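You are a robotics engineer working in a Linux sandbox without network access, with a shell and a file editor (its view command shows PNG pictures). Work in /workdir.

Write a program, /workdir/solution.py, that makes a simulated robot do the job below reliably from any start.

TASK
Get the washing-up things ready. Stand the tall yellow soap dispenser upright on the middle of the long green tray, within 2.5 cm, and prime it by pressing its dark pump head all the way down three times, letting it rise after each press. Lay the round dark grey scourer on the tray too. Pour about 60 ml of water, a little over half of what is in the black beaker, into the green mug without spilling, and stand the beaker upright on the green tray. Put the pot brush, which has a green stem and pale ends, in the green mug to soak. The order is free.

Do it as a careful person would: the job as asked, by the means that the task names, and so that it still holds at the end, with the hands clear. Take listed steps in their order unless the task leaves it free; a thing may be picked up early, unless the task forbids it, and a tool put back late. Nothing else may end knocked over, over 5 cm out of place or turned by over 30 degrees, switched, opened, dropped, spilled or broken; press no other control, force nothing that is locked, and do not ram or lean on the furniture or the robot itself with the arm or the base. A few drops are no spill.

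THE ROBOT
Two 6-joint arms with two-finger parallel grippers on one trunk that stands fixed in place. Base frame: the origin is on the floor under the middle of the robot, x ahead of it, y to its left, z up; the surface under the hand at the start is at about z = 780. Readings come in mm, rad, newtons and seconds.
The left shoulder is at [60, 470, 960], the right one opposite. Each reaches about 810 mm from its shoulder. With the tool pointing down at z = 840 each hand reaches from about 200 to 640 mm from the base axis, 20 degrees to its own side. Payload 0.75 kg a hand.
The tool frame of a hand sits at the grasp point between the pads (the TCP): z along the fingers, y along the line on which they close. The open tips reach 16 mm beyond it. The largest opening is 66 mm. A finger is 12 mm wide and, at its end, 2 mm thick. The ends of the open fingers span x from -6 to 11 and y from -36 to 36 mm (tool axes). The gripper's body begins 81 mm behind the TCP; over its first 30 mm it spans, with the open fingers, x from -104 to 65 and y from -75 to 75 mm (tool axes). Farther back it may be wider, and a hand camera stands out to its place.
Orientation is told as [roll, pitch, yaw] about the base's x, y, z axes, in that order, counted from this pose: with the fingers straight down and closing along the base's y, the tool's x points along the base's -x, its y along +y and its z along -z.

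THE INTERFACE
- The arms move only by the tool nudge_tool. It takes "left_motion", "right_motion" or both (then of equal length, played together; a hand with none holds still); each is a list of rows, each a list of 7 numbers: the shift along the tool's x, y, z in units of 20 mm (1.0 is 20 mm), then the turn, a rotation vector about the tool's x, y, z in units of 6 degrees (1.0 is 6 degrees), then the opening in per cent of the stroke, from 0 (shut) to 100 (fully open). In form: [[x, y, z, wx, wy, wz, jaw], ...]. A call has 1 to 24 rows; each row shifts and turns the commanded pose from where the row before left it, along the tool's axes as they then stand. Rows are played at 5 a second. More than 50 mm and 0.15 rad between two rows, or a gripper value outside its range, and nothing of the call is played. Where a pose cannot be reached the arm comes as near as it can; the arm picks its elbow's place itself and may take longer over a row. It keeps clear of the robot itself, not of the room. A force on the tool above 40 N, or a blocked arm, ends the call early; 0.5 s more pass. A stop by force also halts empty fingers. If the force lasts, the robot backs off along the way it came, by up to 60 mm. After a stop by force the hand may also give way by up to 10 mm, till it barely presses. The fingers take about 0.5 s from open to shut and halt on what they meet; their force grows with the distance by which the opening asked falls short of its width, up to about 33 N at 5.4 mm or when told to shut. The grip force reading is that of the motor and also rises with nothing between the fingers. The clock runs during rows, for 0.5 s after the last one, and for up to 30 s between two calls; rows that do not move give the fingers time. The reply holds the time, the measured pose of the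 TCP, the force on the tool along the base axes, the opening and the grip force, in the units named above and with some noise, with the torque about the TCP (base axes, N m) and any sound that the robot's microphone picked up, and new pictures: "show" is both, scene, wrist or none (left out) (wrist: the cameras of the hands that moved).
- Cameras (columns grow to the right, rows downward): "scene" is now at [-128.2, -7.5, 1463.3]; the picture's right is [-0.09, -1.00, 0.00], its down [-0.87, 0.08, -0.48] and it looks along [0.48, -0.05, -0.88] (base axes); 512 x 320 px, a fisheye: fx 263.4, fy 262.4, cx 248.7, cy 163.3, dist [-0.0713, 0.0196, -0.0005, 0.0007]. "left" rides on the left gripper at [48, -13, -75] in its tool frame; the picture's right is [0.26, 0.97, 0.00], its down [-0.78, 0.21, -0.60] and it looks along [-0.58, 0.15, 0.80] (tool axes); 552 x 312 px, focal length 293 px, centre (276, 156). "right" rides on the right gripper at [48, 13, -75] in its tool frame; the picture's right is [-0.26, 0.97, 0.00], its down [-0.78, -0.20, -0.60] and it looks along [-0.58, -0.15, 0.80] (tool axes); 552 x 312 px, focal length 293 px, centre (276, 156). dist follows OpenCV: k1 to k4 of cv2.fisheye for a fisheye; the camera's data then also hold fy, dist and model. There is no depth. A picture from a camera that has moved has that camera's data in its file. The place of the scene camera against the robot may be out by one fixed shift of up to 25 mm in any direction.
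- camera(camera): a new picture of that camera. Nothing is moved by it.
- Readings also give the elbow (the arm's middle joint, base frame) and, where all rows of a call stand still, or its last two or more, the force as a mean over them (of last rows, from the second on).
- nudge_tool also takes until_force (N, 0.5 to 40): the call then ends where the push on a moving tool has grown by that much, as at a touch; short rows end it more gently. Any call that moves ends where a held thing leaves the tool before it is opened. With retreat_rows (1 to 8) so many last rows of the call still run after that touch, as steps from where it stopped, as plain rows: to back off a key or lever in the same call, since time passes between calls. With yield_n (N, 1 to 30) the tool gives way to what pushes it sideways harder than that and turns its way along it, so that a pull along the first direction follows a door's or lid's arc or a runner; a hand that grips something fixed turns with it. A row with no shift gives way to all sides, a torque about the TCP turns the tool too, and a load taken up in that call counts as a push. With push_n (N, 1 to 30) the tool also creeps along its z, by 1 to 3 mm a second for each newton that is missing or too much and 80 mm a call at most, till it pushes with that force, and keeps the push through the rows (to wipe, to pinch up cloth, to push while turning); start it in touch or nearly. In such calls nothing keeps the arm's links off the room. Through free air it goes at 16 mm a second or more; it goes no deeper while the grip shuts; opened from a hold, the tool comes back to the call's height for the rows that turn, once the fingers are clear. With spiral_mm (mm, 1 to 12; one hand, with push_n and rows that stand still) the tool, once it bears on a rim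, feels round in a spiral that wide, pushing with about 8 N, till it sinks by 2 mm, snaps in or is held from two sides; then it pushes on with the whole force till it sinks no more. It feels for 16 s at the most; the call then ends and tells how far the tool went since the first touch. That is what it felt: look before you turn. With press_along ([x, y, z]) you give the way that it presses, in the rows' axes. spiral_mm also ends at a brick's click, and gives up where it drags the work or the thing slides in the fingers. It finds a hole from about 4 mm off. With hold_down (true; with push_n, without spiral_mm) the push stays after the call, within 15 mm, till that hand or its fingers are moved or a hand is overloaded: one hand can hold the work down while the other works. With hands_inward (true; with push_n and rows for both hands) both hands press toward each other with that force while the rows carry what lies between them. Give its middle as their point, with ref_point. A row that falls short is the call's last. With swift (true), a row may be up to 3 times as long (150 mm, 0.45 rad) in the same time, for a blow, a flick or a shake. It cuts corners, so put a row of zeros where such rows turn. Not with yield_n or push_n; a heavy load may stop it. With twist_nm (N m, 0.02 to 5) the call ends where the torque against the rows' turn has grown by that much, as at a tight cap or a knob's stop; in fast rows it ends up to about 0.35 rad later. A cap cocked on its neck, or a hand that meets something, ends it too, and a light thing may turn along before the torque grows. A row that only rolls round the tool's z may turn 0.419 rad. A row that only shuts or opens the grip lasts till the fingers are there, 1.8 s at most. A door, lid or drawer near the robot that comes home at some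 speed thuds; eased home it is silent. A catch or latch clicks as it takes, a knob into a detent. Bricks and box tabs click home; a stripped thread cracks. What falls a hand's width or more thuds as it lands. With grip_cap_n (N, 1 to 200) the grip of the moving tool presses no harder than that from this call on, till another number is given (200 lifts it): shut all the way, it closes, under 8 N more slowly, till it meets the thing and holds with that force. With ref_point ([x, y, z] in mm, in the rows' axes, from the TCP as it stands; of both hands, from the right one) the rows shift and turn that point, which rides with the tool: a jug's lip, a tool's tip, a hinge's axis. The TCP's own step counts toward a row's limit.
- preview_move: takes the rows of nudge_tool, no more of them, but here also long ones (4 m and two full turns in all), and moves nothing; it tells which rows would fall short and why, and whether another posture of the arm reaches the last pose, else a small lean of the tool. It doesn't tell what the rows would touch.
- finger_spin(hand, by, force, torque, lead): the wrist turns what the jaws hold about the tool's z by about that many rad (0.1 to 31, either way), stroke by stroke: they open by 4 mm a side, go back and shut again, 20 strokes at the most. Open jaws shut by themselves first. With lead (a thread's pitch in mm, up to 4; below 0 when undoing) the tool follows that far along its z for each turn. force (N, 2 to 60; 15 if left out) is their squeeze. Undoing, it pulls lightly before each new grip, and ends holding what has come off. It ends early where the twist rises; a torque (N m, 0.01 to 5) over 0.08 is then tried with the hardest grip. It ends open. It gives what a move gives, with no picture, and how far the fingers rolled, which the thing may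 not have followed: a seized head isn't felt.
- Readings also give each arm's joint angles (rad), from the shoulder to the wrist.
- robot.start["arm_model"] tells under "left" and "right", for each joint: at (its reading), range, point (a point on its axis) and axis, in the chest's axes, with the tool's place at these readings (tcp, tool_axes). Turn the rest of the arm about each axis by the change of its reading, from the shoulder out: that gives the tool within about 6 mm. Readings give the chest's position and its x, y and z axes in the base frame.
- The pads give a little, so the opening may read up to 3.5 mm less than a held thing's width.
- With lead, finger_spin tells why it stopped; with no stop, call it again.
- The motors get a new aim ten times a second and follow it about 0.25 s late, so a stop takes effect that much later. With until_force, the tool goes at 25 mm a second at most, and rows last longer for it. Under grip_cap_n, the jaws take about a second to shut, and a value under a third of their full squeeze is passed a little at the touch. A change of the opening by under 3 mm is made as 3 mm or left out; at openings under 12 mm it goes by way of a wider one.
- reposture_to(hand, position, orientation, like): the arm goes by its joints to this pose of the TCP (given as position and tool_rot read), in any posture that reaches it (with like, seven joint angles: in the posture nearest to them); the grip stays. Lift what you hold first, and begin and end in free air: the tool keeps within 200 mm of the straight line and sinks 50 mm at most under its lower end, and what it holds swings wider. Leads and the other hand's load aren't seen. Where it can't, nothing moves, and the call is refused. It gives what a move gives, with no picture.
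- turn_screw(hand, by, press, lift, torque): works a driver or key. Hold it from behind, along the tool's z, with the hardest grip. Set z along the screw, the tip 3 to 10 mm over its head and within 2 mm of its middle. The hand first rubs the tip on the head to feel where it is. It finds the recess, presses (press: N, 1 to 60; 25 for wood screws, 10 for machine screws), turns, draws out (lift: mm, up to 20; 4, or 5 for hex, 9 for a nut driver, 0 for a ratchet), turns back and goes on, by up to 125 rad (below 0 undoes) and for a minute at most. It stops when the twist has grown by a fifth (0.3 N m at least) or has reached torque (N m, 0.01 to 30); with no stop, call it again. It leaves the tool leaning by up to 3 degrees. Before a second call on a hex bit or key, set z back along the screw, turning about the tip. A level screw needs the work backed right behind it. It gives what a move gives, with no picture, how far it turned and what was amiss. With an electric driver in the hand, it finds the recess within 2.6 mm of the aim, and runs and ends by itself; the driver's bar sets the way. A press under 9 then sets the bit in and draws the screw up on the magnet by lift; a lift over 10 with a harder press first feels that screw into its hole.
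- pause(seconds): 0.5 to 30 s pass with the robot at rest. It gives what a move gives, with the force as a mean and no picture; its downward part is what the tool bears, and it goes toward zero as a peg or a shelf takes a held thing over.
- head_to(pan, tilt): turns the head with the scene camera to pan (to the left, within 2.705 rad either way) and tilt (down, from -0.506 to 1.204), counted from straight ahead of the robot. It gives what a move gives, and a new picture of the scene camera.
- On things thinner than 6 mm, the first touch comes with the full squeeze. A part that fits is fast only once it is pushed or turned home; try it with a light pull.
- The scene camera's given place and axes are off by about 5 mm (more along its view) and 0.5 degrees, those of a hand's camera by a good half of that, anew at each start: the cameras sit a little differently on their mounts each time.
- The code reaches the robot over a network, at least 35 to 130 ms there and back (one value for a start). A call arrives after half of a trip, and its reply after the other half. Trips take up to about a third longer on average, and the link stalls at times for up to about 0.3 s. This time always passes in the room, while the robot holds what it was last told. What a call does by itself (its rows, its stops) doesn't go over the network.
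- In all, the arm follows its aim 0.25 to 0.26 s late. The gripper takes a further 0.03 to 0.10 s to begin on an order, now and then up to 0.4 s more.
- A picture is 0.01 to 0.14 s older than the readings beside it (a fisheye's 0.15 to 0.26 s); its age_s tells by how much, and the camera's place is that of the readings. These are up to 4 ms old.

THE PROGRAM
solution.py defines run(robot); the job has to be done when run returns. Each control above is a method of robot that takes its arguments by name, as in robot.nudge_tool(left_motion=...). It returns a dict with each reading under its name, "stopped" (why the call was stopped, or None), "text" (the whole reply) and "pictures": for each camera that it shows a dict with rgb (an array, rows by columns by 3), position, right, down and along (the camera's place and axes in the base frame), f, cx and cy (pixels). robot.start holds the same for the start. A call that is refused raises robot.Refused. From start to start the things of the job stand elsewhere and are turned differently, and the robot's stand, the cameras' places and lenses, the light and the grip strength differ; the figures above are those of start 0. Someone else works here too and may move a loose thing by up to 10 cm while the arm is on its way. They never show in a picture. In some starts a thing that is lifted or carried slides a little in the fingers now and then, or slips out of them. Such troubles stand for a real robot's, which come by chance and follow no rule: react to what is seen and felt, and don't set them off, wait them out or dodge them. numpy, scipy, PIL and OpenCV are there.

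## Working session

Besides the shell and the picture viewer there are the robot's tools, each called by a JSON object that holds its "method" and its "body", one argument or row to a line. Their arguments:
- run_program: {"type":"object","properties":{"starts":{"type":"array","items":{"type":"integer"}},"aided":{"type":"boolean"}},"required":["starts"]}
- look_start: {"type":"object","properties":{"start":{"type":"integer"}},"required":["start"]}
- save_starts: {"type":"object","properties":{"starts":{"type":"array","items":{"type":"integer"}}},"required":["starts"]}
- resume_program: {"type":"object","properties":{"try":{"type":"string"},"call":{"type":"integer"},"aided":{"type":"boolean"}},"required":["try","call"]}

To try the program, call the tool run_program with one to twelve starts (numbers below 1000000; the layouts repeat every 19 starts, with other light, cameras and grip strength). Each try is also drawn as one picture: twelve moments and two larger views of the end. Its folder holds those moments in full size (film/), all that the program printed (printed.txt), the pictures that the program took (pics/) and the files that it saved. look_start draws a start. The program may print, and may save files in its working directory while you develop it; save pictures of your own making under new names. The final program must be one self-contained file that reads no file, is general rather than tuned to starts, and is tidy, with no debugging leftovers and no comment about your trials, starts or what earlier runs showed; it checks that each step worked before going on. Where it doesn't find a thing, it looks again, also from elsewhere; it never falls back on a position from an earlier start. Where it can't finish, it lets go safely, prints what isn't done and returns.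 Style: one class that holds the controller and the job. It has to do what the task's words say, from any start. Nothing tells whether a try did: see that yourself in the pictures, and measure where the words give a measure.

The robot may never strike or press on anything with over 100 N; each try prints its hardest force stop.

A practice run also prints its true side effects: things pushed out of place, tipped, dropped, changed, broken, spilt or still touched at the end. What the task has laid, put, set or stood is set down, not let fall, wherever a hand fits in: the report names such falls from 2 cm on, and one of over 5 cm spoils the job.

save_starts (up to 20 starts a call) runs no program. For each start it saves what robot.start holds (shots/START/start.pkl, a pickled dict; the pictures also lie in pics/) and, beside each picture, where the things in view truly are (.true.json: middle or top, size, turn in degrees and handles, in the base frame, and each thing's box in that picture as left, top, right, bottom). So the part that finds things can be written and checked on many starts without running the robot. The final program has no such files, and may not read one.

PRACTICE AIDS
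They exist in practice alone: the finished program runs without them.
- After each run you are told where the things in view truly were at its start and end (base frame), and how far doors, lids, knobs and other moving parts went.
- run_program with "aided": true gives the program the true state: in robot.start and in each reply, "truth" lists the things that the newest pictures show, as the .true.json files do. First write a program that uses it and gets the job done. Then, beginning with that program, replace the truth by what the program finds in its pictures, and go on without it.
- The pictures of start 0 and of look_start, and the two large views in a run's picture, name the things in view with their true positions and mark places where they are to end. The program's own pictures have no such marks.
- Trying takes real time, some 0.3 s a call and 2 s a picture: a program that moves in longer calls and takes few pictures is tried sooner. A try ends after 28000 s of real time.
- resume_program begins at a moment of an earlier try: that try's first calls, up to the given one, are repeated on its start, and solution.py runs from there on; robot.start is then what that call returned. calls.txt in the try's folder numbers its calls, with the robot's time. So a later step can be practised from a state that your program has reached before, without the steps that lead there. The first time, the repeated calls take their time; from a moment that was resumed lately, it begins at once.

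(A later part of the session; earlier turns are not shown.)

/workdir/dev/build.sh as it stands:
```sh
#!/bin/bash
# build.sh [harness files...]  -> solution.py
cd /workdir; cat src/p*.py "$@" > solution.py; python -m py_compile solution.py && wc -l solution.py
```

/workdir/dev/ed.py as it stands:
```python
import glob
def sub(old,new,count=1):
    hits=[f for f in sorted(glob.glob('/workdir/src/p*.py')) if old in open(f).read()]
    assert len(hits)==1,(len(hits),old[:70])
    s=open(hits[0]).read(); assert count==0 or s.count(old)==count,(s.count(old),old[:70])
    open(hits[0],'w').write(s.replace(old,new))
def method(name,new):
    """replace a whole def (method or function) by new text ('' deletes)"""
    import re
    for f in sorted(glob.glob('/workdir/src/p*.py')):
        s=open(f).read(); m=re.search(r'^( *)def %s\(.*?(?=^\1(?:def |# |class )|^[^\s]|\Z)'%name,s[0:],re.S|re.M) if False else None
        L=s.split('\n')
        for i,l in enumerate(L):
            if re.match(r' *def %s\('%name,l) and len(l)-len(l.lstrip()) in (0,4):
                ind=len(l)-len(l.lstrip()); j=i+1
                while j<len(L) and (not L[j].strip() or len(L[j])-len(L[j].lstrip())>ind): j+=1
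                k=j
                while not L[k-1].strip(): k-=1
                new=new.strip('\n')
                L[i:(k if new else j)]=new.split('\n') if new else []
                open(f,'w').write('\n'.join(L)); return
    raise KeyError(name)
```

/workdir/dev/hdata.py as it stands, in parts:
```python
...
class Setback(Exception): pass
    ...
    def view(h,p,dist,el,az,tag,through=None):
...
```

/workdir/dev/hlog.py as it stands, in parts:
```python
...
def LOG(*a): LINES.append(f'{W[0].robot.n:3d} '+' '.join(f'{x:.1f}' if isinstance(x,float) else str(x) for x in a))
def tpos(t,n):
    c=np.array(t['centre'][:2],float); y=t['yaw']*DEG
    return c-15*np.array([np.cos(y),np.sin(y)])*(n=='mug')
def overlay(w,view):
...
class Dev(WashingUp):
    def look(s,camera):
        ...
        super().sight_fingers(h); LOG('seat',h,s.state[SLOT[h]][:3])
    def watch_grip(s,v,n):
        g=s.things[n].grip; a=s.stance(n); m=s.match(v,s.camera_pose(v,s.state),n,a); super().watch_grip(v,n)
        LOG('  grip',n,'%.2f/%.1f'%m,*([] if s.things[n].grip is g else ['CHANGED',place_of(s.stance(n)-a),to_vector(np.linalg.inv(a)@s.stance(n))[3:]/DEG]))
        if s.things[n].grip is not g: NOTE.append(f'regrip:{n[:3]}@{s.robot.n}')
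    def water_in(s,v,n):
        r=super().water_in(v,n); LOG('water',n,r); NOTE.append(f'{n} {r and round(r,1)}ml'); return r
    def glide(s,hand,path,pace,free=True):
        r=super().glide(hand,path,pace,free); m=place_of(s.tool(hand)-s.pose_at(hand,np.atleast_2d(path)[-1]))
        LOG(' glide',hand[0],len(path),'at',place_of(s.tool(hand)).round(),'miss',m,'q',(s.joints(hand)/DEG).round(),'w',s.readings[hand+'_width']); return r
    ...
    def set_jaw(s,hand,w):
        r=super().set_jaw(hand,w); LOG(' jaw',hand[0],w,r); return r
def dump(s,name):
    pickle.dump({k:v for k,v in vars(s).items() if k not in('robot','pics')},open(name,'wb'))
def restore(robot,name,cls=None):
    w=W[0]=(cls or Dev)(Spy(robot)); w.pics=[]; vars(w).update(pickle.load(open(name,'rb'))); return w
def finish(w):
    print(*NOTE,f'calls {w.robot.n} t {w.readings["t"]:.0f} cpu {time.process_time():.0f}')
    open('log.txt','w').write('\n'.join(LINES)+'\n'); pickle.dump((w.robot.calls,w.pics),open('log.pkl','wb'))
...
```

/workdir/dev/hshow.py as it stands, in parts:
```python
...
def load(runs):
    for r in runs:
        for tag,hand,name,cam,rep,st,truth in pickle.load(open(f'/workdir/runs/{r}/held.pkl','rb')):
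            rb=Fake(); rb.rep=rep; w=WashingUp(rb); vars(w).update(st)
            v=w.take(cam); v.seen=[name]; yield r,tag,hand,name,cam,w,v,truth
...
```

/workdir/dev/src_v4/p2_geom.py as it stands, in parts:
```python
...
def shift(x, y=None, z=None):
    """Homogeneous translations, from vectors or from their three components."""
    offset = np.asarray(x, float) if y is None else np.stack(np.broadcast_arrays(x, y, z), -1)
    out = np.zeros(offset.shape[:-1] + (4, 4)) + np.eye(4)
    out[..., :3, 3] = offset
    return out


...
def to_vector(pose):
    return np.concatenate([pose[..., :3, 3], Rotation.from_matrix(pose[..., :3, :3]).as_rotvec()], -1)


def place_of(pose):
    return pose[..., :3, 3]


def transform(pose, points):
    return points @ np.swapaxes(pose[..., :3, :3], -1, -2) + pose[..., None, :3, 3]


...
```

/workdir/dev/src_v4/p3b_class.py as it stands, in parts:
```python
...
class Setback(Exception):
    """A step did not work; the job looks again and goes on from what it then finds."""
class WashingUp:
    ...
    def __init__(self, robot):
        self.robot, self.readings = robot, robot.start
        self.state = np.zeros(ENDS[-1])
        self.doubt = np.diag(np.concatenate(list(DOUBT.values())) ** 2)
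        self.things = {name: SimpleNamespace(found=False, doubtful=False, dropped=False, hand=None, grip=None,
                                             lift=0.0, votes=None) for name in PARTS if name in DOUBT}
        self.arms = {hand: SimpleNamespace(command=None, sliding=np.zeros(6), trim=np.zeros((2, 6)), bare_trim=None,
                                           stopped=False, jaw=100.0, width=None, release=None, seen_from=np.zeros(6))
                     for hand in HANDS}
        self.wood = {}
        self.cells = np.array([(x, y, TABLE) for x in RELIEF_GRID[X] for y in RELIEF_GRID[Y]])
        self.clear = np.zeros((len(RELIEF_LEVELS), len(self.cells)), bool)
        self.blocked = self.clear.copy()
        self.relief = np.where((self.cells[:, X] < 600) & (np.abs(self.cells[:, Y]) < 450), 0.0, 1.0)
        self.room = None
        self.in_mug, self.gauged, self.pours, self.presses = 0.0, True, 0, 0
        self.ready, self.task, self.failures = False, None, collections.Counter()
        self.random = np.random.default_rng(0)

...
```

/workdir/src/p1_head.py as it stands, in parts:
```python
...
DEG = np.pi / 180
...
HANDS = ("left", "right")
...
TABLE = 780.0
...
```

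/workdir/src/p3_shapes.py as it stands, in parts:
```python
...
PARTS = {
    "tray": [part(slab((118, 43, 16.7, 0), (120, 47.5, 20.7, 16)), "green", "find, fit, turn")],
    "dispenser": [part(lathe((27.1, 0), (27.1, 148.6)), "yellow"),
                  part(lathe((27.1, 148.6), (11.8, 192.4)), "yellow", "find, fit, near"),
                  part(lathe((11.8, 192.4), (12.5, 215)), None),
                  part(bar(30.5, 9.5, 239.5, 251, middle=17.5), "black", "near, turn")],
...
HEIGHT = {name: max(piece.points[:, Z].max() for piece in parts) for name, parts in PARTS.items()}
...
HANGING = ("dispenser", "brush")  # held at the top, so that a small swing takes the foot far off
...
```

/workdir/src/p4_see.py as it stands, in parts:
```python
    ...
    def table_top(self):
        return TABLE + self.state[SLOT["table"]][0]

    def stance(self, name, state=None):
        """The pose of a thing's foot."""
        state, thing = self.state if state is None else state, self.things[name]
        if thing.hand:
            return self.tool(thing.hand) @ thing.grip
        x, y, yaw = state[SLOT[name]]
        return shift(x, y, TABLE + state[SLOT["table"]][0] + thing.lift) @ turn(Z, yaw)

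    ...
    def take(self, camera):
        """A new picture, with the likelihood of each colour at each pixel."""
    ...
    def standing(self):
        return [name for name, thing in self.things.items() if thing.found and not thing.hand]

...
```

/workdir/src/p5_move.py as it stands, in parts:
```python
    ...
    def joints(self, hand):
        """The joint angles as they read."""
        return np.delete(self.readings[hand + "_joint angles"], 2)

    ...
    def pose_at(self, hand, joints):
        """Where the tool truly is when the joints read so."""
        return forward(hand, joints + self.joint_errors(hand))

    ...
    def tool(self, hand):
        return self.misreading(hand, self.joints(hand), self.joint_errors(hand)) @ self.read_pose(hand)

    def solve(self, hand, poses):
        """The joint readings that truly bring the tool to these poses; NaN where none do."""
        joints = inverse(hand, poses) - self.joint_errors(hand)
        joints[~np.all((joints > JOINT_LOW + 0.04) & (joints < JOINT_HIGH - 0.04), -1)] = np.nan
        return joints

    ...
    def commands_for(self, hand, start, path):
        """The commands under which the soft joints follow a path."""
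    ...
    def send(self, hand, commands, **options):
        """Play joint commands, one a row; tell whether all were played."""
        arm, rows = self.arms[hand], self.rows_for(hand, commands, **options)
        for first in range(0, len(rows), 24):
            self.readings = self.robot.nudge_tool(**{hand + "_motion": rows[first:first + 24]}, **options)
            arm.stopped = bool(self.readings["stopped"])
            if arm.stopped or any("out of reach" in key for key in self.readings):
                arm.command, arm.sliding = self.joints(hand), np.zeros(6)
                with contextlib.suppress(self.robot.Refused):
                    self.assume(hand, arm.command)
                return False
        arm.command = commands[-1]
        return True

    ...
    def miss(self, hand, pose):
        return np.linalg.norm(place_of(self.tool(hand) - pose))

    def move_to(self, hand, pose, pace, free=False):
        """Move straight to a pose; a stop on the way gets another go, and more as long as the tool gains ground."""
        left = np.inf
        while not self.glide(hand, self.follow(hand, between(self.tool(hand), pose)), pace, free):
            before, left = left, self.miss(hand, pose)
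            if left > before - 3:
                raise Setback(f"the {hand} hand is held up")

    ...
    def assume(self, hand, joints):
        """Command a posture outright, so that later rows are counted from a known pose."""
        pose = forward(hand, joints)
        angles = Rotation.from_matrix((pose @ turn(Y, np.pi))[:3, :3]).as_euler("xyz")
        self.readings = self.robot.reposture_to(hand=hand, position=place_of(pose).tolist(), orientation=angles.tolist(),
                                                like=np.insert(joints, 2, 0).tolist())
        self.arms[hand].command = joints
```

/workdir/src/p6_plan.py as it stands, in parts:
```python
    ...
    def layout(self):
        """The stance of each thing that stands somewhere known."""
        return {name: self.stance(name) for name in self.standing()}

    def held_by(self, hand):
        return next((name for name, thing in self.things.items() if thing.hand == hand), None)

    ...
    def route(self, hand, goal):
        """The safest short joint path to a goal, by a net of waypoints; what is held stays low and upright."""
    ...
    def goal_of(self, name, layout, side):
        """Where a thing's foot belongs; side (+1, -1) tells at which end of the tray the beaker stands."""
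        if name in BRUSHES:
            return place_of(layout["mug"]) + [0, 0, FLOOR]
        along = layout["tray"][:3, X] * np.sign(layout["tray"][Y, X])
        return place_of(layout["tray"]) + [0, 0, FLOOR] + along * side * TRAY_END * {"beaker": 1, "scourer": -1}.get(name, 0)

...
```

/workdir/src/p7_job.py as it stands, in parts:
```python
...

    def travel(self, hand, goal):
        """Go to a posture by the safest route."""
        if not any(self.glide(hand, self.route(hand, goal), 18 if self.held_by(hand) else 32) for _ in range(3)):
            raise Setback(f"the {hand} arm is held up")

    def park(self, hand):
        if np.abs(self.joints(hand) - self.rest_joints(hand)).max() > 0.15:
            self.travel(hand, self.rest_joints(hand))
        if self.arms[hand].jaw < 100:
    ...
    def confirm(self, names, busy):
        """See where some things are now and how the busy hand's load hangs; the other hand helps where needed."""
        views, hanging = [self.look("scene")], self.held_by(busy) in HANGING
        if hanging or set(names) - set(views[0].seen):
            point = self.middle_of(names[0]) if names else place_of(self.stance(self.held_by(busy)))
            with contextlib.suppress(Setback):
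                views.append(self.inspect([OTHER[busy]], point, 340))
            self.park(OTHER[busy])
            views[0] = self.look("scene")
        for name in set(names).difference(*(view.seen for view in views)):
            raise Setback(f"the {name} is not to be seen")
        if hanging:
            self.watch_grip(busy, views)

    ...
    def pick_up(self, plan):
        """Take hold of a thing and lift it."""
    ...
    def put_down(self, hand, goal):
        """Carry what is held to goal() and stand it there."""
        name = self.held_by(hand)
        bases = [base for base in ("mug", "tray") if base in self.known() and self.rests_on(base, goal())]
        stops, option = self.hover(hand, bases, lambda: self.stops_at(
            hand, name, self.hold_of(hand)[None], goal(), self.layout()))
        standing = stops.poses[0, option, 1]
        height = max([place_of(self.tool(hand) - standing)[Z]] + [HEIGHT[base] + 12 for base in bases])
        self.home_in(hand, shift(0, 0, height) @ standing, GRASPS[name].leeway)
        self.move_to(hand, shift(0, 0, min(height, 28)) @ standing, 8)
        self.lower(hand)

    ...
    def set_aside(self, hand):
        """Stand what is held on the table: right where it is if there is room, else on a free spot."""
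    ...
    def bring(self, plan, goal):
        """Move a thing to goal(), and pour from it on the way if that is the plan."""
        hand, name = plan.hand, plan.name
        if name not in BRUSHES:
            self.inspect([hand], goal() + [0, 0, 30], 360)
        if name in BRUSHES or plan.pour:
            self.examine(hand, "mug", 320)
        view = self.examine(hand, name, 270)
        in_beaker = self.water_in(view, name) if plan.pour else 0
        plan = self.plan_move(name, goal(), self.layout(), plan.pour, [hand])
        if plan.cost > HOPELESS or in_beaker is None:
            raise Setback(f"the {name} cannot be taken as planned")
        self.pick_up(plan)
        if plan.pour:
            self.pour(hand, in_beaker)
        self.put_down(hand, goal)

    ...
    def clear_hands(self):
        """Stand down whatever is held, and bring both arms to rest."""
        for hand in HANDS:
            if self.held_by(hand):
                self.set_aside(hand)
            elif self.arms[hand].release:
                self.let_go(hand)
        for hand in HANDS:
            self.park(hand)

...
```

```bash
cd /workdir; cat > /tmp/e2.py <<'E'
exec(open('/workdir/dev/ed.py').read())
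sub('''        for name in set(names).difference(*(view.seen for view in views)):
            raise Setback(f"the {name} is not to be seen")
''','''        unseen = set(names).difference(*(view.seen for view in views))
        if unseen:
            raise Setback(f"the {unseen.pop()} is not to be seen")
''')
s=open('/workdir/dev/hlog.py').read()
a=s.index('    def watch_grip'); b=s.index('    def water_in')
s=s[:a]+'''    def take(s,camera):
        v=s.last_view=super().take(camera); return v
    def watch_grip(s,hand,views):
        import copy
        n=s.held_by(hand); g=s.things[n].grip; a=s.stance(n); tool=s.tool(hand); super().watch_grip(hand,views); b=s.stance(n); T=s.robot.truth; txt=''; c=None
        if n in T:
            E=[place_of(s.stance(k))[:2]-tpos(T[k],k) for k in s.standing() if k in T]; H={'dispenser':215}.get(n,HEIGHT[n])
            c=np.array(T[n]['centre'])+[*np.median(E,0),s.table_top()-TABLE]; txt=f"centre err {transform(a,np.array([[0,0,H/2]]))[0]-c} -> {transform(b,np.array([[0,0,H/2]]))[0]-c} true tilt {T[n].get('tilt',0)} est {np.arccos(min(1,b[2,2]))/DEG:.0f}"
        LOG('  grip',n,[v.camera for v in views],*([] if s.things[n].grip is g else ['CHANGED foot',place_of(b-a),to_vector(np.linalg.inv(a)@b)[3:]/DEG]),txt)
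        if s.things[n].grip is not g: NOTE.append(f'regrip:{n[:3]}@{s.robot.n}:{np.linalg.norm(place_of(b-a)):.0f}')
        own=s.last_view; own.seen=[n]; cv2.imwrite(f'ov/{s.robot.n:03d}_{hand}_held.jpg',overlay(s,own),[1,92])
        slim=[SimpleNamespace(**{k:x for k,x in vars(v).items() if k not in('rgb','shades','colours','depth','owner')},rgb=np.uint8(v.rgb),depth=np.float16(v.depth),owner=np.int8(v.owner),colours={k:np.float16(x) for k,x in v.colours.items() if k in [p.colour for p in PARTS[n]]}) for v in [*views,own]]
        os.makedirs('grips',exist_ok=True); pickle.dump((hand,n,tool,g,slim,c,T.get(n,{}).get('tilt',0)),open(f'grips/{s.robot.n:03d}.pkl','wb'))
'''+s[b:]
s=s.replace("if k not in('robot','pics')}","if k not in('robot','pics','last_view')}")
open('/workdir/dev/hlog.py','w').write(s)
E
python /tmp/e2.py; ls runs/041_start33/st; cat dev/hstop.py; sed -n 150,160p runs/041_start33/calls.txt | cut -c1-200
```

```text
100_take_stock.pkl
108_pick_up.pkl
117_put_down.pkl
12_take_stock.pkl
135_take_stock.pkl
141_pick_up.pkl
152_put_down.pkl
158_put_down.pkl
161_put_down.pkl
164_put_down.pkl
167_put_down.pkl
17_pick_up.pkl
196_take_stock.pkl
202_pick_up.pkl
212_put_down.pkl
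231_take_stock.pkl
236_pick_up.pkl
246_put_down.pkl
27_put_down.pkl
285_take_stock.pkl
290_pick_up.pkl
299_put_down.pkl
324_take_stock.pkl
366_take_stock.pkl
47_take_stock.pkl
55_pick_up.pkl
68_pour.pkl
79_put_down.pkl

def run(robot):
    np.set_printoptions(precision=1,suppress=True,linewidth=200)
    class S:
        start=robot.start; Refused=robot.Refused
        def nudge_tool(s,**kw):
            r=robot.nudge_tool(**kw); print(len(kw['left_motion']),np.array(r['left_position']),np.array(r['left_force']),np.delete(r['left_joint angles'],2)/DEG,r['stopped'] and r['stopped'][:20]); return r
    w=WashingUp(S()); a=w.arms['left']; a.command=w.joints('left'); a.jaw=0; a.stopped=True
    q0=w.joints('left')
    up=w.tool('left'); 
    goal=np.array([47,48,59,73,39,-91])*DEG
    print(w.glide('left',w.follow('left',between(w.tool('left'),forward('left',goal))),12))
    print(w.glide('left',w.follow('left',between(w.tool('left'),forward('left',goal))),12))
    far=np.array([66,48,33,-10,47,-40])*DEG
    for k in range(2):
        print('out',w.glide('left',w.follow('left',between(w.tool('left'),forward('left',far))),18))
        print('in',w.glide('left',w.follow('left',between(w.tool('left'),forward('left',goal))),18))
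150 235.0 s nudge_tool
151 236.8 s nudge_tool
152 236.9 s camera
153 240.2 s nudge_tool
154 242.6 s nudge_tool
155 248.0 s nudge_tool
156 249.5 s nudge_tool
157 253.3 s nudge_tool
158 255.2 s nudge_tool
159 259.2 s nudge_tool
160 261.6 s nudge_tool
```

```bash
cd /workdir; cat > dev/hres.py <<'E'

import json
def run(robot):
    cfg=json.load(open('/workdir/dev/res.json')); w=restore(robot,cfg['state'])
    try:
        try: exec(cfg.get('code',''),globals(),dict(w=w))
        except Setback as e: print('setback',e)
        if cfg.get('run',True): w.run()
    except Exception: LOG(traceback.format_exc()); print(traceback.format_exc()[-600:])
    finally: finish(w)
E
cat > dev/res.json <<'E'
{"state":"/workdir/runs/041_start33/st/152_put_down.pkl","code":"w.put_down('left',lambda w=w:w.goal_of('dispenser',w.layout(),1))"}
E
dev/build.sh dev/hlog.py dev/hres.py
```

```text
1736 solution.py
```

{"method": "resume_program", "body": {
  "try": "041_start33",
  "call": 152,
  "aided": true
}}

```text
start 33: the program ran to its end; ended at 325 s after 68 calls; force stops 0; side effects: none; picture: runs/050_start33/film.png
truly, at the start (base frame, mm): soap dispenser middle [445.0, 168.0, 887.0], turned 162.0 degrees; sponge tray middle [594.0, -17.0, 788.0], turned -69.0 degrees; soap pump middle [451.0, 184.0, 1024.0], slid to -0.0 (shut 0.0, open 14.0); steel scourer middle [477.0, -363.0, 793.0], turned 121.0 degrees; beaker middle [377.0, 61.0, 823.0], turned -41.0 degrees; tea mug middle [406.0, -93.0, 828.0], turned -71.0 degrees; pot brush middle [295.0, -188.0, 839.0], turned 65.0 degrees; water jug middle [400.0, 409.0, 845.0], turned -90.0 degrees
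truly, at the end (base frame, mm): soap dispenser middle [593.0, -18.0, 891.0], turned 145.0 degrees; sponge tray middle [594.0, -17.0, 788.0], turned -69.0 degrees; soap pump middle [603.0, -4.0, 1028.0], slid to -0.0 (shut 0.0, open 14.0); steel scourer middle [621.0, -82.0, 797.0], turned 117.0 degrees; beaker middle [562.0, 49.0, 827.0], turned 16.0 degrees; tea mug middle [412.0, -86.0, 828.0], turned -72.0 degrees; pot brush middle [409.0, -70.0, 843.0], turned 48.0 degrees; water jug middle [400.0, 409.0, 845.0], turned -90.0 degrees
truly, parts that move: soap pump slides from 0 (shut) to 14 (open) mm: -0 at the start, -0 to 14 on the way, -0 at the end; table stove knob turns from 0 (shut) to 150 (open) degrees: 0 at the start, 0 to 0 on the way, 0 at the end; rice cooker cook key slides from 0 (shut) to 2 (open) mm: -0 at the start, -0 to -0 on the way, -0 at the end; rice cooker lid turns from 0 (shut) to 100 (open) degrees: -0 at the start, -0 to -0 on the way, -0 at the end; cartridge cover turns from 0 (shut) to 115 (open) degrees: -0 at the start, -0 to -0 on the way, -0 at the end; cartridge lock lever slides from 0 (shut) to 28 (open) mm: 27.7 at the start, 27.7 to 27.7 on the way, 27.7 at the end
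All is done.
calls 68 t 325 cpu 5
```

```bash
cd /workdir; cut -c1-200 runs/050_start33/log.txt | head -24
```

```text
  0 PUT_DOWN left
  3  glide l 4 at [ 594.  -16. 1038.] miss [ 1.5  1.6 -5.8] q [  51.   46.   60. -106.   33.  112.] w 22.1
  3 CONFIRM left
  4 look scene tra 0.86/0.5 mug 0.78/0.8 bea 0.86/0.3 bru 0.42/0.6 sco 0.82/0.9  | dis[0.3 2.5] bru[-2.6 -5.2]
  5  glide r 1 at [ 465. -144.  966.] miss [-1.1 -0.4  0.9] q [ 36.  22.  80.   8.  62. -19.] w 66.1
  6 look right tra 0.82/0.5 bea 0.69/0.8 sco 0.77/0.7  | dis[0.2 2.2] bru[-2.6 -5.8]
  7  glide r 1 at [ 290. -470. 1181.] miss [0.5 0.1 0.5] q [ -1. -20.  87.   1. 114.   2.] w 66.1
  8 look scene tra 0.86/0.5 mug 0.76/0.8 bea 0.85/0.4 bru 0.44/0.6 sco 0.84/0.9  | dis[-0.3  2.6] bru[-0.7 -5.3]
  9   grip dispenser ['scene', 'right'] centre err [ 0.6  2.2 -1.5] -> [ 0.6  2.2 -1.5] true tilt 1 est 1
 10  glide l 2 at [ 592.  -17. 1014.] miss [0.1 0.6 0.1] q [  51.   47.   62. -112.   34.  118.] w 22.1
 10 LOWER left
 20  sink [4.2, 3.7, 4.2, 4.4, 4.5, 5.3, 2.0, 1.0, 0.0, -0.0] drift [ -0.8   0.2 -29.3] z 2.8 F [0.0, -1.3, 6.7]
 21 LET_GO left
 22  jaw l 66 66.1
 23  glide l 6 at [530.   6. 992.] miss [-0.6  1.6  4.4] q [  55.   39.   83. -123.   45.  136.] w 66.1
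 25  glide l 2 at [ 287.  468. 1179.] miss [-3.1 -2.  -1.4] q [  1. -20.  87.   0. 112.   0.] w 66.1
 25 TAKE_STOCK
 26 look scene tra 0.90/0.6 dis 0.81/0.9 mug 0.81/0.8 bea 0.86/0.9 bru 0.44/0.6 sco 0.88/0.7  | bru[-1.2 -4.8]
 26 PRIME
 26 EXAMINE right dispenser
 27  glide r 1 at [ 444. -103. 1082.] miss [-0.5  0.2  2.2] q [44. 24. 54. -0. 84.  6.] w 66.1
 28 look right tra 0.86/0.7 dis 0.72/1.0 bea 0.62/0.8 sco 0.98/1.0  | bru[-1.1 -5. ]
 29  jaw r 0 0.0
 30  glide r 1 at [ 584.  -19. 1085.] miss [-1.3  0.8  0.5] q [40. 36. 48.  1. 39.  3.] w 0.0
```

```bash
cd /workdir; cat > dev/res.json <<'E'
{"state":"/workdir/runs/041_start33/st/158_put_down.pkl","code":"w.clear_hands()","run":false}
E
```

```text
(no output)
```

{"method": "resume_program", "body": {
  "try": "041_start33",
  "call": 158,
  "aided": true
}}

```text
start 33: the program ran to its end; ended at 274 s after 6 calls; force stops 6, the hardest at 40 N; side effects: soap pump is still touched; picture: runs/051_start33/film.png
truly, at the start (base frame, mm): soap dispenser middle [445.0, 168.0, 887.0], turned 162.0 degrees; sponge tray middle [594.0, -17.0, 788.0], turned -69.0 degrees; soap pump middle [451.0, 184.0, 1024.0], slid to -0.0 (shut 0.0, open 14.0); steel scourer middle [477.0, -363.0, 793.0], turned 121.0 degrees; beaker middle [377.0, 61.0, 823.0], turned -41.0 degrees; tea mug middle [406.0, -93.0, 828.0], turned -71.0 degrees; pot brush middle [295.0, -188.0, 839.0], turned 65.0 degrees; water jug middle [400.0, 409.0, 845.0], turned -90.0 degrees
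truly, at the end (base frame, mm): soap dispenser middle [579.0, -37.0, 903.0], turned 144.0 degrees; sponge tray middle [594.0, -17.0, 788.0], turned -69.0 degrees; soap pump middle [596.0, -25.0, 1039.0], slid to -0.0 (shut 0.0, open 14.0); steel scourer middle [621.0, -82.0, 797.0], turned 117.0 degrees; beaker middle [562.0, 49.0, 827.0], turned 16.0 degrees; tea mug middle [412.0, -86.0, 828.0], turned -72.0 degrees; pot brush middle [409.0, -70.0, 843.0], turned 48.0 degrees; cartridge lock lever middle [733.0, -89.0, 806.0], slid to 27.7 (shut 0.0, open 28.0); table stove knob middle [736.0, -135.0, 822.0], turned to 0.0 degrees (shut 0.0, open 150.0); chilli pouch middle [630.0, -290.0, 790.0], turned 0.0 degrees; cartridge cover middle [880.0, -127.0, 870.0], turned to -0.0 degrees (shut 0.0, open 115.0); kelp pouch middle [630.0, -290.0, 783.0], turned 0.0 degrees; table stove middle [880.0, -3.0, 837.0], turned -90.0 degrees; long spoon middle [745.0, -298.0, 783.0], turned -90.0 degrees; steel rice bowl middle [595.0, 335.0, 808.0], turned -90.0 degrees
truly, parts that move: soap pump slides from 0 (shut) to 14 (open) mm: -0 at the start, -0 to -0 on the way, -0 at the end; cartridge lock lever slides from 0 (shut) to 28 (open) mm: 27.7 at the start, 27.7 to 27.7 on the way, 27.7 at the end; rice cooker lid turns from 0 (shut) to 100 (open) degrees: -0 at the start, -0 to -0 on the way, -0 at the end; table stove knob turns from 0 (shut) to 150 (open) degrees: 0 at the start, 0 to 0 on the way, 0 at the end; cartridge cover turns from 0 (shut) to 115 (open) degrees: -0 at the start, -0 to -0 on the way, -0 at the end
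setback the left arm is held up
stop@1:stopped in r stop@3:stopped in r stop@5:stopped in r calls 6 t 274 cpu 2
```

```bash
cd /workdir; cut -c1-200 runs/051_start33/log.txt | head -40
```

```text
  0 SET_ASIDE left
  0 PUT_DOWN left
  1   STOP stopped in row 17 (left hand): the force on the tool passed its limit at 40 N (the readings are from after the stop); the commanded pose is now the measured one []
  2  glide l 4 at [598. -25. 996.] miss [ 95.3  76.7 -43.6] q [  50.   50.   59. -111.   31.  118.] w 21.2
  3   STOP stopped in row 18 (left hand): the force on the tool passed its limit at 40 N (the readings are from after the stop); the commanded pose is now the measured one []
  4  glide l 4 at [590. -34. 997.] miss [ 87.7  67.6 -42.3] q [  52.   50.   57. -103.   31.  110.] w 21.2
  5   STOP stopped in row 17 (left hand): the force on the tool passed its limit at 40 N (the readings are from after the stop); the commanded pose is now the measured one []
  6  glide l 4 at [588. -37. 997.] miss [ 86.   64.6 -42. ] q [ 52.  50.  55. -99.  32. 106.] w 21.2
  6 SETBACK in put_down the left arm is held up
  6 SETBACK in set_aside the left arm is held up
```

```bash
cd /workdir; cat dev/calls.py; python dev/calls.py 051_start33 1 6; python dev/calls.py 041_start33 153 168
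```

```text
import pickle,sys,numpy as np
np.set_printoptions(precision=1,suppress=True,linewidth=200)
calls,pics=pickle.load(open(f'runs/{sys.argv[1]}/log.pkl','rb'))
for i in range(int(sys.argv[2]),int(sys.argv[3])+1):
    k,kw,r=calls[i-1]
    if k!='nudge_tool': print(i,k); continue
    h='left' if 'left_motion' in kw else 'right'; m=np.array(kw[h+'_motion'])
    print(i,h[0],len(m),'sum',(m[:,:3].sum(0)*20),'p',np.array(r[h+'_position']),'F',np.array(r[h+'_force']),'T',r[h+'_torque'],'w',r[h+'_width'],'q',(np.delete(r[h+'_joint angles'],2)*57.3).round(1),'STOP' if r['stopped'] else '')
1 l 24 sum [-52.2 -24.6 -23.2] p [ 595.1  -28.4 1005.7] F [-12.9  13.   -2. ] T [-0.05, -0.14, 0.34] w 21.2 q [  50.5   48.6   59.1 -111.5   30.8  117.6] STOP
2 reposture_to
3 l 24 sum [-88.8 -23.4 -30.2] p [587.4 -38.3 993.8] F [-12.3  14.3  -1.8] T [-0.01, -0.21, 0.27] w 21.2 q [  51.8   49.8   57.1 -103.1   30.8  109.4] STOP
4 reposture_to
5 l 24 sum [-128.2   -0.7  -39.8] p [ 585.6  -41.3 1004.1] F [-0.3 -0.7 -1. ] T [0.06, -0.25, 0.32] w 21.2 q [ 52.3  49.7  55.1 -98.6  31.5 105.3] STOP
6 reposture_to
153 l 9 sum [   9.7 -112.7   12.6] p [ 446.9   60.2 1009. ] F [-7.5 13.6 -1.2] T [0.0, -0.18, 0.26] w 22.0 q [  63.8   26.2   99.4 -105.9   60.2  127.4] 
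154 l 9 sum [ -8.7 -77.1  77.2] p [ 508.5  -30.9 1005.9] F [-13.4  21.6  -1.6] T [0.03, -0.27, 0.28] w 22.0 q [  61.1   42.9   69.3 -101.6   50.3  114. ] 
155 l 24 sum [-63.  13.  46.] p [ 569.   -40.9 1004.6] F [ 13.2 -19.5 -18.6] T [-0.08, 0.06, 0.16] w 22.0 q [  54.6   49.1   58.6 -105.7   38.2  112.6] 
156 l 24 sum [48.9 27.7 13.2] p [ 583.   -31.7 1001.8] F [-11.4  13.3  -2.3] T [0.0, -0.2, 0.13] w 22.0 q [  52.6   49.    58.9 -107.1   35.5  113.7] STOP
157 l 24 sum [-64.6  18.4  -7. ] p [ 592.6  -28.5 1012.7] F [ 1.2 -1.2 -0.5] T [0.02, -0.14, 0.06] w 22.0 q [  51.5   48.9   57.6 -108.1   33.9  114.4] STOP
158 l 18 sum [-21.5  11.8 -10.7] p [ 594.2  -30.  1023.9] F [-0.3 -0.3  0.1] T [0.08, -0.01, -0.19] w 22.0 q [  51.4   48.9   56.4 -108.5   33.9  114.5] STOP
159 l 24 sum [-66.5 -21.4 -27.2] p [ 587.8  -41.3 1030.7] F [-0.8  0.1 -0.8] T [0.16, -0.02, -0.18] w 22.0 q [  51.8   48.8   56.7 -114.5   32.6  120.6] STOP
160 l 24 sum [-75.3  -8.  -31.8] p [ 586.2  -42.8 1038. ] F [-7.5  8.  -1.3] T [0.07, -0.11, 0.18] w 22.0 q [  52.    48.8   56.3 -116.1   33.4  122.5] STOP
161 l 24 sum [-58.5 -15.7 -27.6] p [ 578.   -49.4 1042.1] F [-3.6  3.9 -1.4] T [0.07, -0.21, 0.26] w 22.0 q [  53.    48.7   56.6 -117.6   34.7  125.1] STOP
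162 l 24 sum [-48.3 -28.1 -17.8] p [ 576.4  -52.2 1049.7] F [-5.6  6.3 -0.9] T [0.03, 0.23, -0.07] w 22.0 q [  53.1   48.7   56.  -119.1   34.7  126.2] STOP
163 l 24 sum [-47.  -27.2 -17. ] p [ 566.8  -62.9 1041.7] F [ 0.8 -1.2 -1.5] T [-0.01, -0.31, 0.26] w 20.9 q [  53.7   48.6   57.3 -122.3   33.1  129.2] STOP
164 l 24 sum [-48.6 -28.4 -17.4] p [ 548.4  -83.7 1032.6] F [ 2.3 -2.3 -0.3] T [0.17, 0.14, -0.34] w 20.9 q [  54.7   48.4   58.7 -127.4   29.8  133. ] STOP
165 l 24 sum [-85.6   8.2 -29.9] p [ 548.6  -79.6 1031.5] F [ 0.3 -1.5 -2.2] T [-0.1, -0.28, 0.23] w 20.9 q [  54.8   48.4   59.6 -128.1   31.7  134.5] STOP
166 l 24 sum [-113.8    2.4  -27.6] p [ 545.9  -76.5 1025.9] F [ 1.  -3.2 -1.2] T [-0.07, -0.32, 0.24] w 20.9 q [  55.1   48.3   61.4 -129.7   34.   136.8] STOP
167 l 24 sum [-101.3   -0.6  -14. ] p [ 544.3  -76.7 1018.5] F [-4.5  5.4 -1.3] T [-0.09, -0.22, 0.24] w 20.9 q [  55.4   48.2   61.4 -125.5   33.   132.1] STOP
168 l 24 sum [-69.8 -39.  -29.4] p [ 504.4 -104.3 1012.6] F [ 16.1 -26.8 -24.9] T [-0.01, 0.02, -0.14] w 19.4 q [  60.5   48.1   59.8 -111.8   34.1  117. ] 
```

```bash
cd /workdir; sed -n 194,215p runs/041_start33/log.txt | cut -c1-170; cat > /tmp/e3.py <<'E'
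exec(open('/workdir/dev/ed.py').read())
sub('''                    self.assume(hand, arm.command)
''','''                    self.assume(hand, self.commands_for(hand, arm.command, arm.command[None])[0])
''')
method('travel','''    def travel(self, hand, goal):
        """Go to a posture by the safest route; a stop on the last bit of the way is left to the next step."""
        for _ in range(3):
            played = self.glide(hand, self.route(hand, goal), 18 if self.held_by(hand) else 32)
            if played or np.abs(self.joints(hand) - goal).max() < 0.25 and self.miss(hand, self.pose_at(hand, goal)) < 30:
                return
        raise Setback(f"the {hand} arm is held up")
''')
sub('''HEIGHT[base] + 12 for base''','''HEIGHT[base] + 7 for base''')
sub('''stopped=False, jaw=100.0, width=None, release=None, seen_from''','''stopped=False, jaw=100.0, width=None, release=None, goal=None,
                                           seen_from''')
sub('''        self.pick_up(plan)
''','''        self.arms[hand].goal = goal
        self.pick_up(plan)
''')
sub('''        for hand in HANDS:
            if self.held_by(hand):
                self.set_aside(hand)
''','''        for hand in HANDS:
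            if self.held_by(hand) in HANGING and self.failures[self.task] <= 3:
                self.watch_grip(hand, [self.look("scene")])
                self.put_down(hand, self.arms[hand].goal)
            elif self.held_by(hand):
                self.set_aside(hand)
''')
sub('''"""Stand down whatever is held, and bring both arms to rest."""''','''"""Stand down whatever is held, a hanging thing if possible at its goal, and bring both arms to rest."""''')
s=open('/workdir/dev/hlog.py').read()
s=s.replace("""    pickle.dump({k:v for k,v in vars(s).items() if k not in('robot','pics','last_view')},open(name,'wb'))""","""    d={k:v for k,v in vars(s).items() if k not in('robot','pics','last_view')}; d['arms']={h:SimpleNamespace(**{**vars(a),'goal':None}) for h,a in s.arms.items()}
    pickle.dump(d,open(name,'wb'))""")
open('/workdir/dev/hlog.py','w').write(s)
E
python /tmp/e3.py; cat > dev/res.json <<'E'
{"state":"/workdir/runs/041_start33/st/167_put_down.pkl","code":"a=w.arms['left']; w.assume('left',w.commands_for('left',a.command,a.command[None])[0]); LOG('after',place_of(w.tool('left')),w.joints('left')/DEG)\nq=w.solve('left',shift(-60,130,30)@w.tool('left')); w.assume('left',w.commands_for('left',w.joints('left'),q[None])[0]); LOG('reposture',place_of(w.tool('left')),w.joints('left')/DEG,q/DEG)\nw.failures[w.task]=5; w.clear_hands()","run":false}
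E
dev/build.sh dev/hlog.py dev/hres.py
```

```text
167 PUT_DOWN left
169   TRUE dispenser in hand [-3.7  5.5  0.1] tilt 2.0 w 19.4 z -16.5
169  glide l 1 at [ 504. -105.  987.] miss [  1.2  -3.9 -39.6] q [  61.   50.   59. -110.   34.  115.] w 19.4
169 CONFIRM tray left
170   grip dispenser 0.00/0.0
170 look scene mug 0.69/0.5 bea 0.69/0.3  | dis[13.3  0. ] bru[-2.8 -5.6]
171  glide r 1 at [ 525. -271. 1043.] miss [ 0.  -1.5 -2.1] q [ 16.  25.  59.  17.  89. -65.] w 66.1
172   grip dispenser -0.05/0.6
172 look right tra 0.82/0.7 mug 0.41/0.3 bea 0.59/0.6 sco 0.73/1.0  | dis[13.6  0.7] bru[-2.9 -5.6]
173  glide r 1 at [ 291. -470. 1180.] miss [ 0.6 -0.1 -0.4] q [ -1. -20.  87.   1. 113.   2.] w 66.1
176  glide l 4 at [ 504. -102.  986.] miss [  1.2  -1.  -40.1] q [  61.   50.   61. -110.   33.  116.] w 19.3
179  glide l 4 at [ 502. -102.  986.] miss [ -0.8  -0.6 -40.2] q [  61.   49.   62. -110.   33.  116.] w 19.3
182  glide l 4 at [ 504. -103.  988.] miss [  1.7  -2.  -38.5] q [  61.   50.   60. -108.   33.  114.] w 19.3
184  glide l 4 at [ 504. -101.  986.] miss [  1.1   0.3 -40.2] q [  61.   49.   61. -111.   34.  116.] w 19.3
187  glide l 4 at [ 504. -106.  992.] miss [  0.8  -4.2 -34. ] q [  61.   50.   60. -109.   33.  114.] w 19.3
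187 SETBACK in put_down the left hand does not get to its goal
187 SETBACK in set_aside the left hand does not get to its goal
187 SET_ASIDE left
187 LOWER left
191  sink [6.7, -0.2, -0.1, -0.2] drift [-0.1 -0.6 -6.3] z 4.8 F [2.8, -5.0, 10.2]
192 LET_GO left
193  jaw l 66 66.1
1745 solution.py
```

{"method": "resume_program", "body": {
  "try": "041_start33",
  "call": 167,
  "aided": true
}}

```text
start 33: the program ran to its end; ended at 307 s after 8 calls; force stops 13, the hardest at 40 N; side effects: soap pump is still touched; picture: runs/052_start33/film.png
truly, at the start (base frame, mm): soap dispenser middle [445.0, 168.0, 887.0], turned 162.0 degrees; sponge tray middle [594.0, -17.0, 788.0], turned -69.0 degrees; soap pump middle [451.0, 184.0, 1024.0], slid to -0.0 (shut 0.0, open 14.0); steel scourer middle [477.0, -363.0, 793.0], turned 121.0 degrees; beaker middle [377.0, 61.0, 823.0], turned -41.0 degrees; tea mug middle [406.0, -93.0, 828.0], turned -71.0 degrees; pot brush middle [295.0, -188.0, 839.0], turned 65.0 degrees; water jug middle [400.0, 409.0, 845.0], turned -90.0 degrees
truly, at the end (base frame, mm): soap dispenser middle [551.0, -111.0, 902.0], turned 141.0 degrees; sponge tray middle [595.0, -17.0, 788.0], turned -69.0 degrees; soap pump middle [569.0, -98.0, 1038.0], slid to -0.0 (shut 0.0, open 14.0); beaker middle [563.0, 49.0, 827.0], turned 16.0 degrees; tea mug middle [412.0, -86.0, 828.0], turned -72.0 degrees; pot brush middle [409.0, -70.0, 843.0], turned 48.0 degrees; cartridge lock lever middle [733.0, -89.0, 806.0], slid to 27.7 (shut 0.0, open 28.0); chilli pouch middle [630.0, -290.0, 790.0], turned 0.0 degrees; kelp pouch middle [630.0, -290.0, 783.0], turned 0.0 degrees; cartridge cover middle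 [880.0, -127.0, 870.0], turned to -0.0 degrees (shut 0.0, open 115.0); long spoon middle [745.0, -298.0, 783.0], turned -90.0 degrees; table stove middle [880.0, -3.0, 837.0], turned -90.0 degrees; lettuce leaf middle [640.0, -480.0, 790.0], turned -10.0 degrees; sesame mill crank middle [940.0, -355.0, 1017.0], turned to -0.0 degrees (shut 0.0, open 360.0)
truly, parts that move: soap pump slides from 0 (shut) to 14 (open) mm: -0 at the start, -0 to -0 on the way, -0 at the end; cartridge lock lever slides from 0 (shut) to 28 (open) mm: 27.7 at the start, 27.7 to 27.7 on the way, 27.7 at the end; table stove knob turns from 0 (shut) to 150 (open) degrees: 0 at the start, 0 to 0 on the way, 0 at the end; cartridge cover turns from 0 (shut) to 115 (open) degrees: -0 at the start, -0 to -0 on the way, -0 at the end; sesame mill crank turns from 0 (shut) to 360 (open) degrees: -0 at the start, -0 to -0 on the way, -0 at the end
setback the left arm is held up
stop@2:stopped (lef stop@3:None slid:dis@3:14 stop@5:stopped in r stop@7:stopped in r calls 8 t 307 cpu 2
```

```bash
cd /workdir; cut -c1-200 runs/052_start33/log.txt | head -40
```

```text
  1 after [ 547.8  -74.3 1028.2] [  55.3   48.1   60.9 -125.7   32.7  132.7]
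  2   STOP stopped (left hand): the force on the tool passed its limit at 40 N (the readings are from after the stop); the commanded pose is now the measured one []
  2 reposture [540.7 -56.6 999.5] [  55.    45.8   69.2 -128.7   34.5  136.7] [  51.8   20.4  104.8 -144.3   42.1  154.3]
  2 SET_ASIDE left
  2 PUT_DOWN left
  3   STOP None ['left hand out of reach, approached as far as the arm can']
  3   TRUE dispenser in hand [-11.7   7.8   0.6] tilt -0.7 w 21.4 z -0.5
  4  glide l 6 at [ 580. -112. 1000.] miss [ 177.3 -161.1  -39.6] q [ 56.  69.  24. -97.  29.  98.] w 21.4
  5   STOP stopped in row 21 (left hand): the force on the tool passed its limit at 40 N (the readings are from after the stop); the commanded pose is now the measured one []
  6  glide l 9 at [ 577. -105. 1000.] miss [ 174.4 -154.4  -39.4] q [ 56.  68.  26. -95.  32.  96.] w 21.2
  7   STOP stopped in row 23 (left hand): the force on the tool passed its limit at 40 N (the readings are from after the stop); the commanded pose is now the measured one []
  8  glide l 7 at [ 561. -111.  997.] miss [ 158.  -160.1  -42. ] q [ 58.  67.  28. -95.  35.  98.] w 21.2
  8 SETBACK in put_down the left arm is held up
  8 SETBACK in set_aside the left arm is held up
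```

```bash
cd /workdir; cat > /tmp/e4.py <<'E'
exec(open('/workdir/dev/ed.py').read())
sub('''        self.arms[hand].command = joints
''','''        self.arms[hand].command = self.joints(hand) if self.readings["stopped"] else joints
''')
E
python /tmp/e4.py; cat > dev/res.json <<'E'
{"state":"/workdir/runs/041_start33/st/167_put_down.pkl","code":"a=w.arms['left']; w.things['dispenser'].hand=None; a.trim=a.bare_trim; LOG('trim',a.trim/DEG)\nw.set_jaw('left',66)\nw.move_to('left',w.tool('left')@shift(0,0,-65),9); w.move_to('left',shift(0,100,150)@w.tool('left'),20); w.move_to('left',shift(-50,100,0)@w.tool('left'),20)\nLOG('cmd-meas',(a.command-w.joints('left'))/DEG); w.assume('left',a.command);LOG('cmd-meas',(a.command-w.joints('left'))/DEG)\nw.move_to('left',shift(50,-100,0)@w.tool('left'),20); w.move_to('left',shift(-50,100,0)@w.tool('left'),20)","run":false}
E
dev/build.sh dev/hlog.py dev/hres.py
```

```text
1745 solution.py
```

{"method": "resume_program", "body": {
  "try": "041_start33",
  "call": 167
}}

```text
start 33: the program ran to its end; ended at 325 s after 12 calls; force stops 2, the hardest at 40 N; side effects: soap pump tipped; soap pump was dropped, not set down; picture: runs/053_start33/film.png
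truly, at the start (base frame, mm): soap dispenser middle [445.0, 168.0, 887.0], turned 162.0 degrees; sponge tray middle [594.0, -17.0, 788.0], turned -69.0 degrees; soap pump middle [451.0, 184.0, 1024.0], slid to -0.0 (shut 0.0, open 14.0); steel scourer middle [477.0, -363.0, 793.0], turned 121.0 degrees; beaker middle [377.0, 61.0, 823.0], turned -41.0 degrees; tea mug middle [406.0, -93.0, 828.0], turned -71.0 degrees; pot brush middle [295.0, -188.0, 839.0], turned 65.0 degrees; water jug middle [400.0, 409.0, 845.0], turned -90.0 degrees
truly, at the end (base frame, mm): soap dispenser middle [592.0, 17.0, 820.0], turned 95.0 degrees; sponge tray middle [584.0, -20.0, 788.0], turned -73.0 degrees; soap pump middle [456.0, -4.0, 815.0], slid to -0.0 (shut 0.0, open 14.0); steel scourer middle [615.0, -104.0, 797.0], turned 122.0 degrees; beaker middle [563.0, 69.0, 827.0], turned 52.0 degrees; tea mug middle [412.0, -86.0, 828.0], turned -72.0 degrees; pot brush middle [409.0, -70.0, 843.0], turned 48.0 degrees; water jug middle [400.0, 409.0, 845.0], turned -90.0 degrees; steel rice bowl middle [595.0, 335.0, 808.0], turned -90.0 degrees
truly, parts that move: soap pump slides from 0 (shut) to 14 (open) mm: -0 at the start, -0 to -0 on the way, -0 at the end; table stove knob turns from 0 (shut) to 150 (open) degrees: 0 at the start, 0 to 0 on the way, 0 at the end; cartridge lock lever slides from 0 (shut) to 28 (open) mm: 27.7 at the start, 27.7 to 27.7 on the way, 27.7 at the end; cartridge cover turns from 0 (shut) to 115 (open) degrees: -0 at the start, -0 to -0 on the way, -0 at the end
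stop@2:stopped in r calls 12 t 325 cpu 1
```

```bash
cd /workdir; cut -c1-200 runs/053_start33/log.txt | head -40
```

```text
  0 trim [[-0.1  0.1  0.3 -0.2  0.4  0.3]
 [-0.1 -0.  -0.1  0.1  0.2  0. ]]
  1  jaw l 66 66.1
  2   STOP stopped in row 5 (left hand): the force on the tool passed its limit at 40 N (the readings are from after the stop); the commanded pose is now the measured one []
  3  glide l 6 at [ 605.  -33. 1038.] miss [84.2 -7.3  6. ] q [  48.   48.   59. -134.   27.  147.] w 66.1
  7  glide l 8 at [ 521.  -24. 1035.] miss [0.8 1.  3.3] q [  54.   37.   82. -137.   39.  150.] w 66.1
  8  glide l 16 at [ 520.   78. 1187.] miss [-0.9  2.9  1.4] q [  46.   12.   92. -130.   23.  139.] w 66.1
  9  glide l 10 at [ 468.  180. 1191.] miss [-1.8  1.2  3.9] q [  40.   -8.  116. -149.   23.  158.] w 66.1
  9 cmd-meas [-0.1 -2.   0.2  0.  -0.1 -0.1]
 10 cmd-meas [ 0.  -2.   0.1  0.4 -0.1 -0.5]
 11  glide l 10 at [ 518.   81. 1189.] miss [-0.7  1.  -1.5] q [  46.   11.   92. -132.   23.  141.] w 66.1
 12  glide l 10 at [ 466.  182. 1191.] miss [-2.   1.3  2.8] q [  40.   -9.  116. -151.   23.  160.] w 66.1
```

```bash
cd /workdir; python dev/calls.py 053_start33 1 7; python - <<'E'
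import pickle
calls,pics=pickle.load(open('/workdir/runs/053_start33/log.pkl','rb'))
print(calls[1][2]['text']); print(calls[2][1]); print(calls[2][2]['text'])
import numpy as np
print(np.round(np.array(calls[1][1]['left_motion'])[:8],2))
E
```

```text
1 l 3 sum [-0.  0.  0.] p [ 575.4  -59.  1030.2] F [-0.7  1.3 -1.5] T [-0.11, 0.15, -0.09] w 66.1 q [  51.6   48.4   59.2 -129.1   29.   138.2] 
2 l 11 sum [-54.4  30.3 -50.6] p [ 602.6  -35.  1031.8] F [-11.   10.9  -1.7] T [-0.09, -0.22, 0.19] w 66.1 q [  48.    48.3   59.3 -134.1   27.   146.6] STOP
3 reposture_to
4 l 24 sum [ -0.6  -5.9 -18. ] p [ 590.1  -34.  1055.5] F [ 3.4 -0.9  4.7] T [0.2, 0.2, -0.32] w 66.1 q [  49.    45.3   62.1 -136.    30.   148.8] 
5 l 24 sum [-49.1 -15.  -32.7] p [ 564.4  -32.6 1063.8] F [ 4.9 -4.5 -5.9] T [0.17, 0.29, -0.19] w 66.1 q [  51.    41.2   68.8 -137.1   33.8  149.7] 
6 l 24 sum [ 46.9   4.3 -30.9] p [ 542.3  -28.6 1033.8] F [ 6.  -6.9 -3.5] T [-0.07, -0.18, 0.08] w 66.1 q [  52.5   39.2   76.5 -137.6   36.3  150.3] 
7 l 11 sum [ -5.1  -7.5 -27.7] p [ 519.5  -25.8 1029.2] F [ 14.8 -17.4  -6. ] T [0.23, 0.19, -0.28] w 66.1 q [  54.5   36.6   81.9 -137.1   39.1  149.7] 
t: 294.7
left_position: [602.6, -35.0, 1031.8]
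left_tool_rot: [-1.766, -1.395, 1.257]
left_force: [-11.0, 10.9, -1.7]
left_torque: [-0.09, -0.22, 0.19]
left_width: 66.1
left_grasp_force: 0.0
left_joint angles: [0.838, 0.843, 0.0, 1.035, -2.34, 0.471, 2.559]
left_elbow: [236.0, 274.0, 1115.0]
right_position: [286.2, -472.1, 1181.6]
right_tool_rot: [0.012, 0.014, -0.047]
right_force: [-0.7, 0.2, 0.0]
right_torque: [0.0, 0.0, 0.0]
right_width: 66.1
right_grasp_force: 0.2
right_joint angles: [-0.021, -0.349, 0.0, 1.511, 0.014, 1.991, 0.031]
right_elbow: [13.0, -469.0, 1261.9]
left joints allow a turn about the tool's z of: [5.585, -0.524]
chest position: [0.2, 0.0, 959.9]
chest axes: [[1.0, 0.0, 0.0], [0.0, 1.0, 0.0], [0.0, 0.0, 1.0]]
head pan, tilt: [-0.002, 0.819]
stops so far: 13, the hardest at 40 N
stopped in row 5 (left hand): the force on the tool passed its limit at 40 N (the readings are from after the stop); the commanded pose is now the measured one
{'hand': 'left', 'position': [601.3075432871334, -32.130381080921865, 1060.1792727308], 'orientation': [-1.9582675344797957, -1.3688819574986462, 1.4506310423668303], 'like': [0.8370459467240016, 0.8074309537134382, 0.0, 1.0304178419731849, -2.3441912763244916, 0.47818595390212104, 2.56440917415034]}
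t: 295.5
left_position: [602.7, -35.1, 1032.4]
left_tool_rot: [-1.766, -1.391, 1.258]
left_force: [6.4, -7.3, -2.0]
left_torque: [-0.16, -0.23, 0.25]
left_width: 66.1
left_grasp_force: 0.1
left_joint angles: [0.838, 0.843, 0.0, 1.031, -2.337, 0.469, 2.559]
left_elbow: [236.0, 274.0, 1115.0]
right_position: [286.2, -472.1, 1181.6]
right_tool_rot: [0.012, 0.014, -0.049]
right_force: [-1.2, -0.3, -0.1]
right_torque: [0.02, 0.0, -0.04]
right_width: 66.1
right_grasp_force: 0.1
right_joint angles: [-0.021, -0.349, 0.0, 1.511, 0.014, 1.991, 0.031]
right_elbow: [13.0, -469.0, 1261.9]
chest position: [0.2, 0.0, 959.9]
chest axes: [[1.0, 0.0, 0.0], [0.0, 1.0, 0.0], [0.0, 0.0, 1.0]]
head pan, tilt: [-0.002, 0.819]
stops so far: 13, the hardest at 40 N
[[-1.45e+00  7.70e-01  3.40e-01  2.00e-02 -3.70e-01 -4.50e-01  1.00e+02]
 [-1.47e+00  7.40e-01  3.10e-01  2.00e-02 -3.70e-01 -4.20e-01  1.00e+02]
 [-0.00e+00 -3.00e-02 -2.60e-01  1.00e-02 -0.00e+00 -1.00e-02  1.00e+02]
 [ 1.00e-02  1.00e-02 -4.00e-01 -0.00e+00  0.00e+00 -1.00e-02  1.00e+02]
 [ 3.00e-02  0.00e+00 -4.40e-01 -0.00e+00  1.00e-02 -0.00e+00  1.00e+02]
 [ 3.00e-02  1.00e-02 -4.40e-01 -0.00e+00  1.00e-02 -0.00e+00  1.00e+02]
 [ 3.00e-02  0.00e+00 -4.40e-01 -0.00e+00  1.00e-02 -0.00e+00  1.00e+02]
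 [ 3.00e-02  0.00e+00 -4.40e-01 -0.00e+00  1.00e-02 -0.00e+00  1.00e+02]]
```

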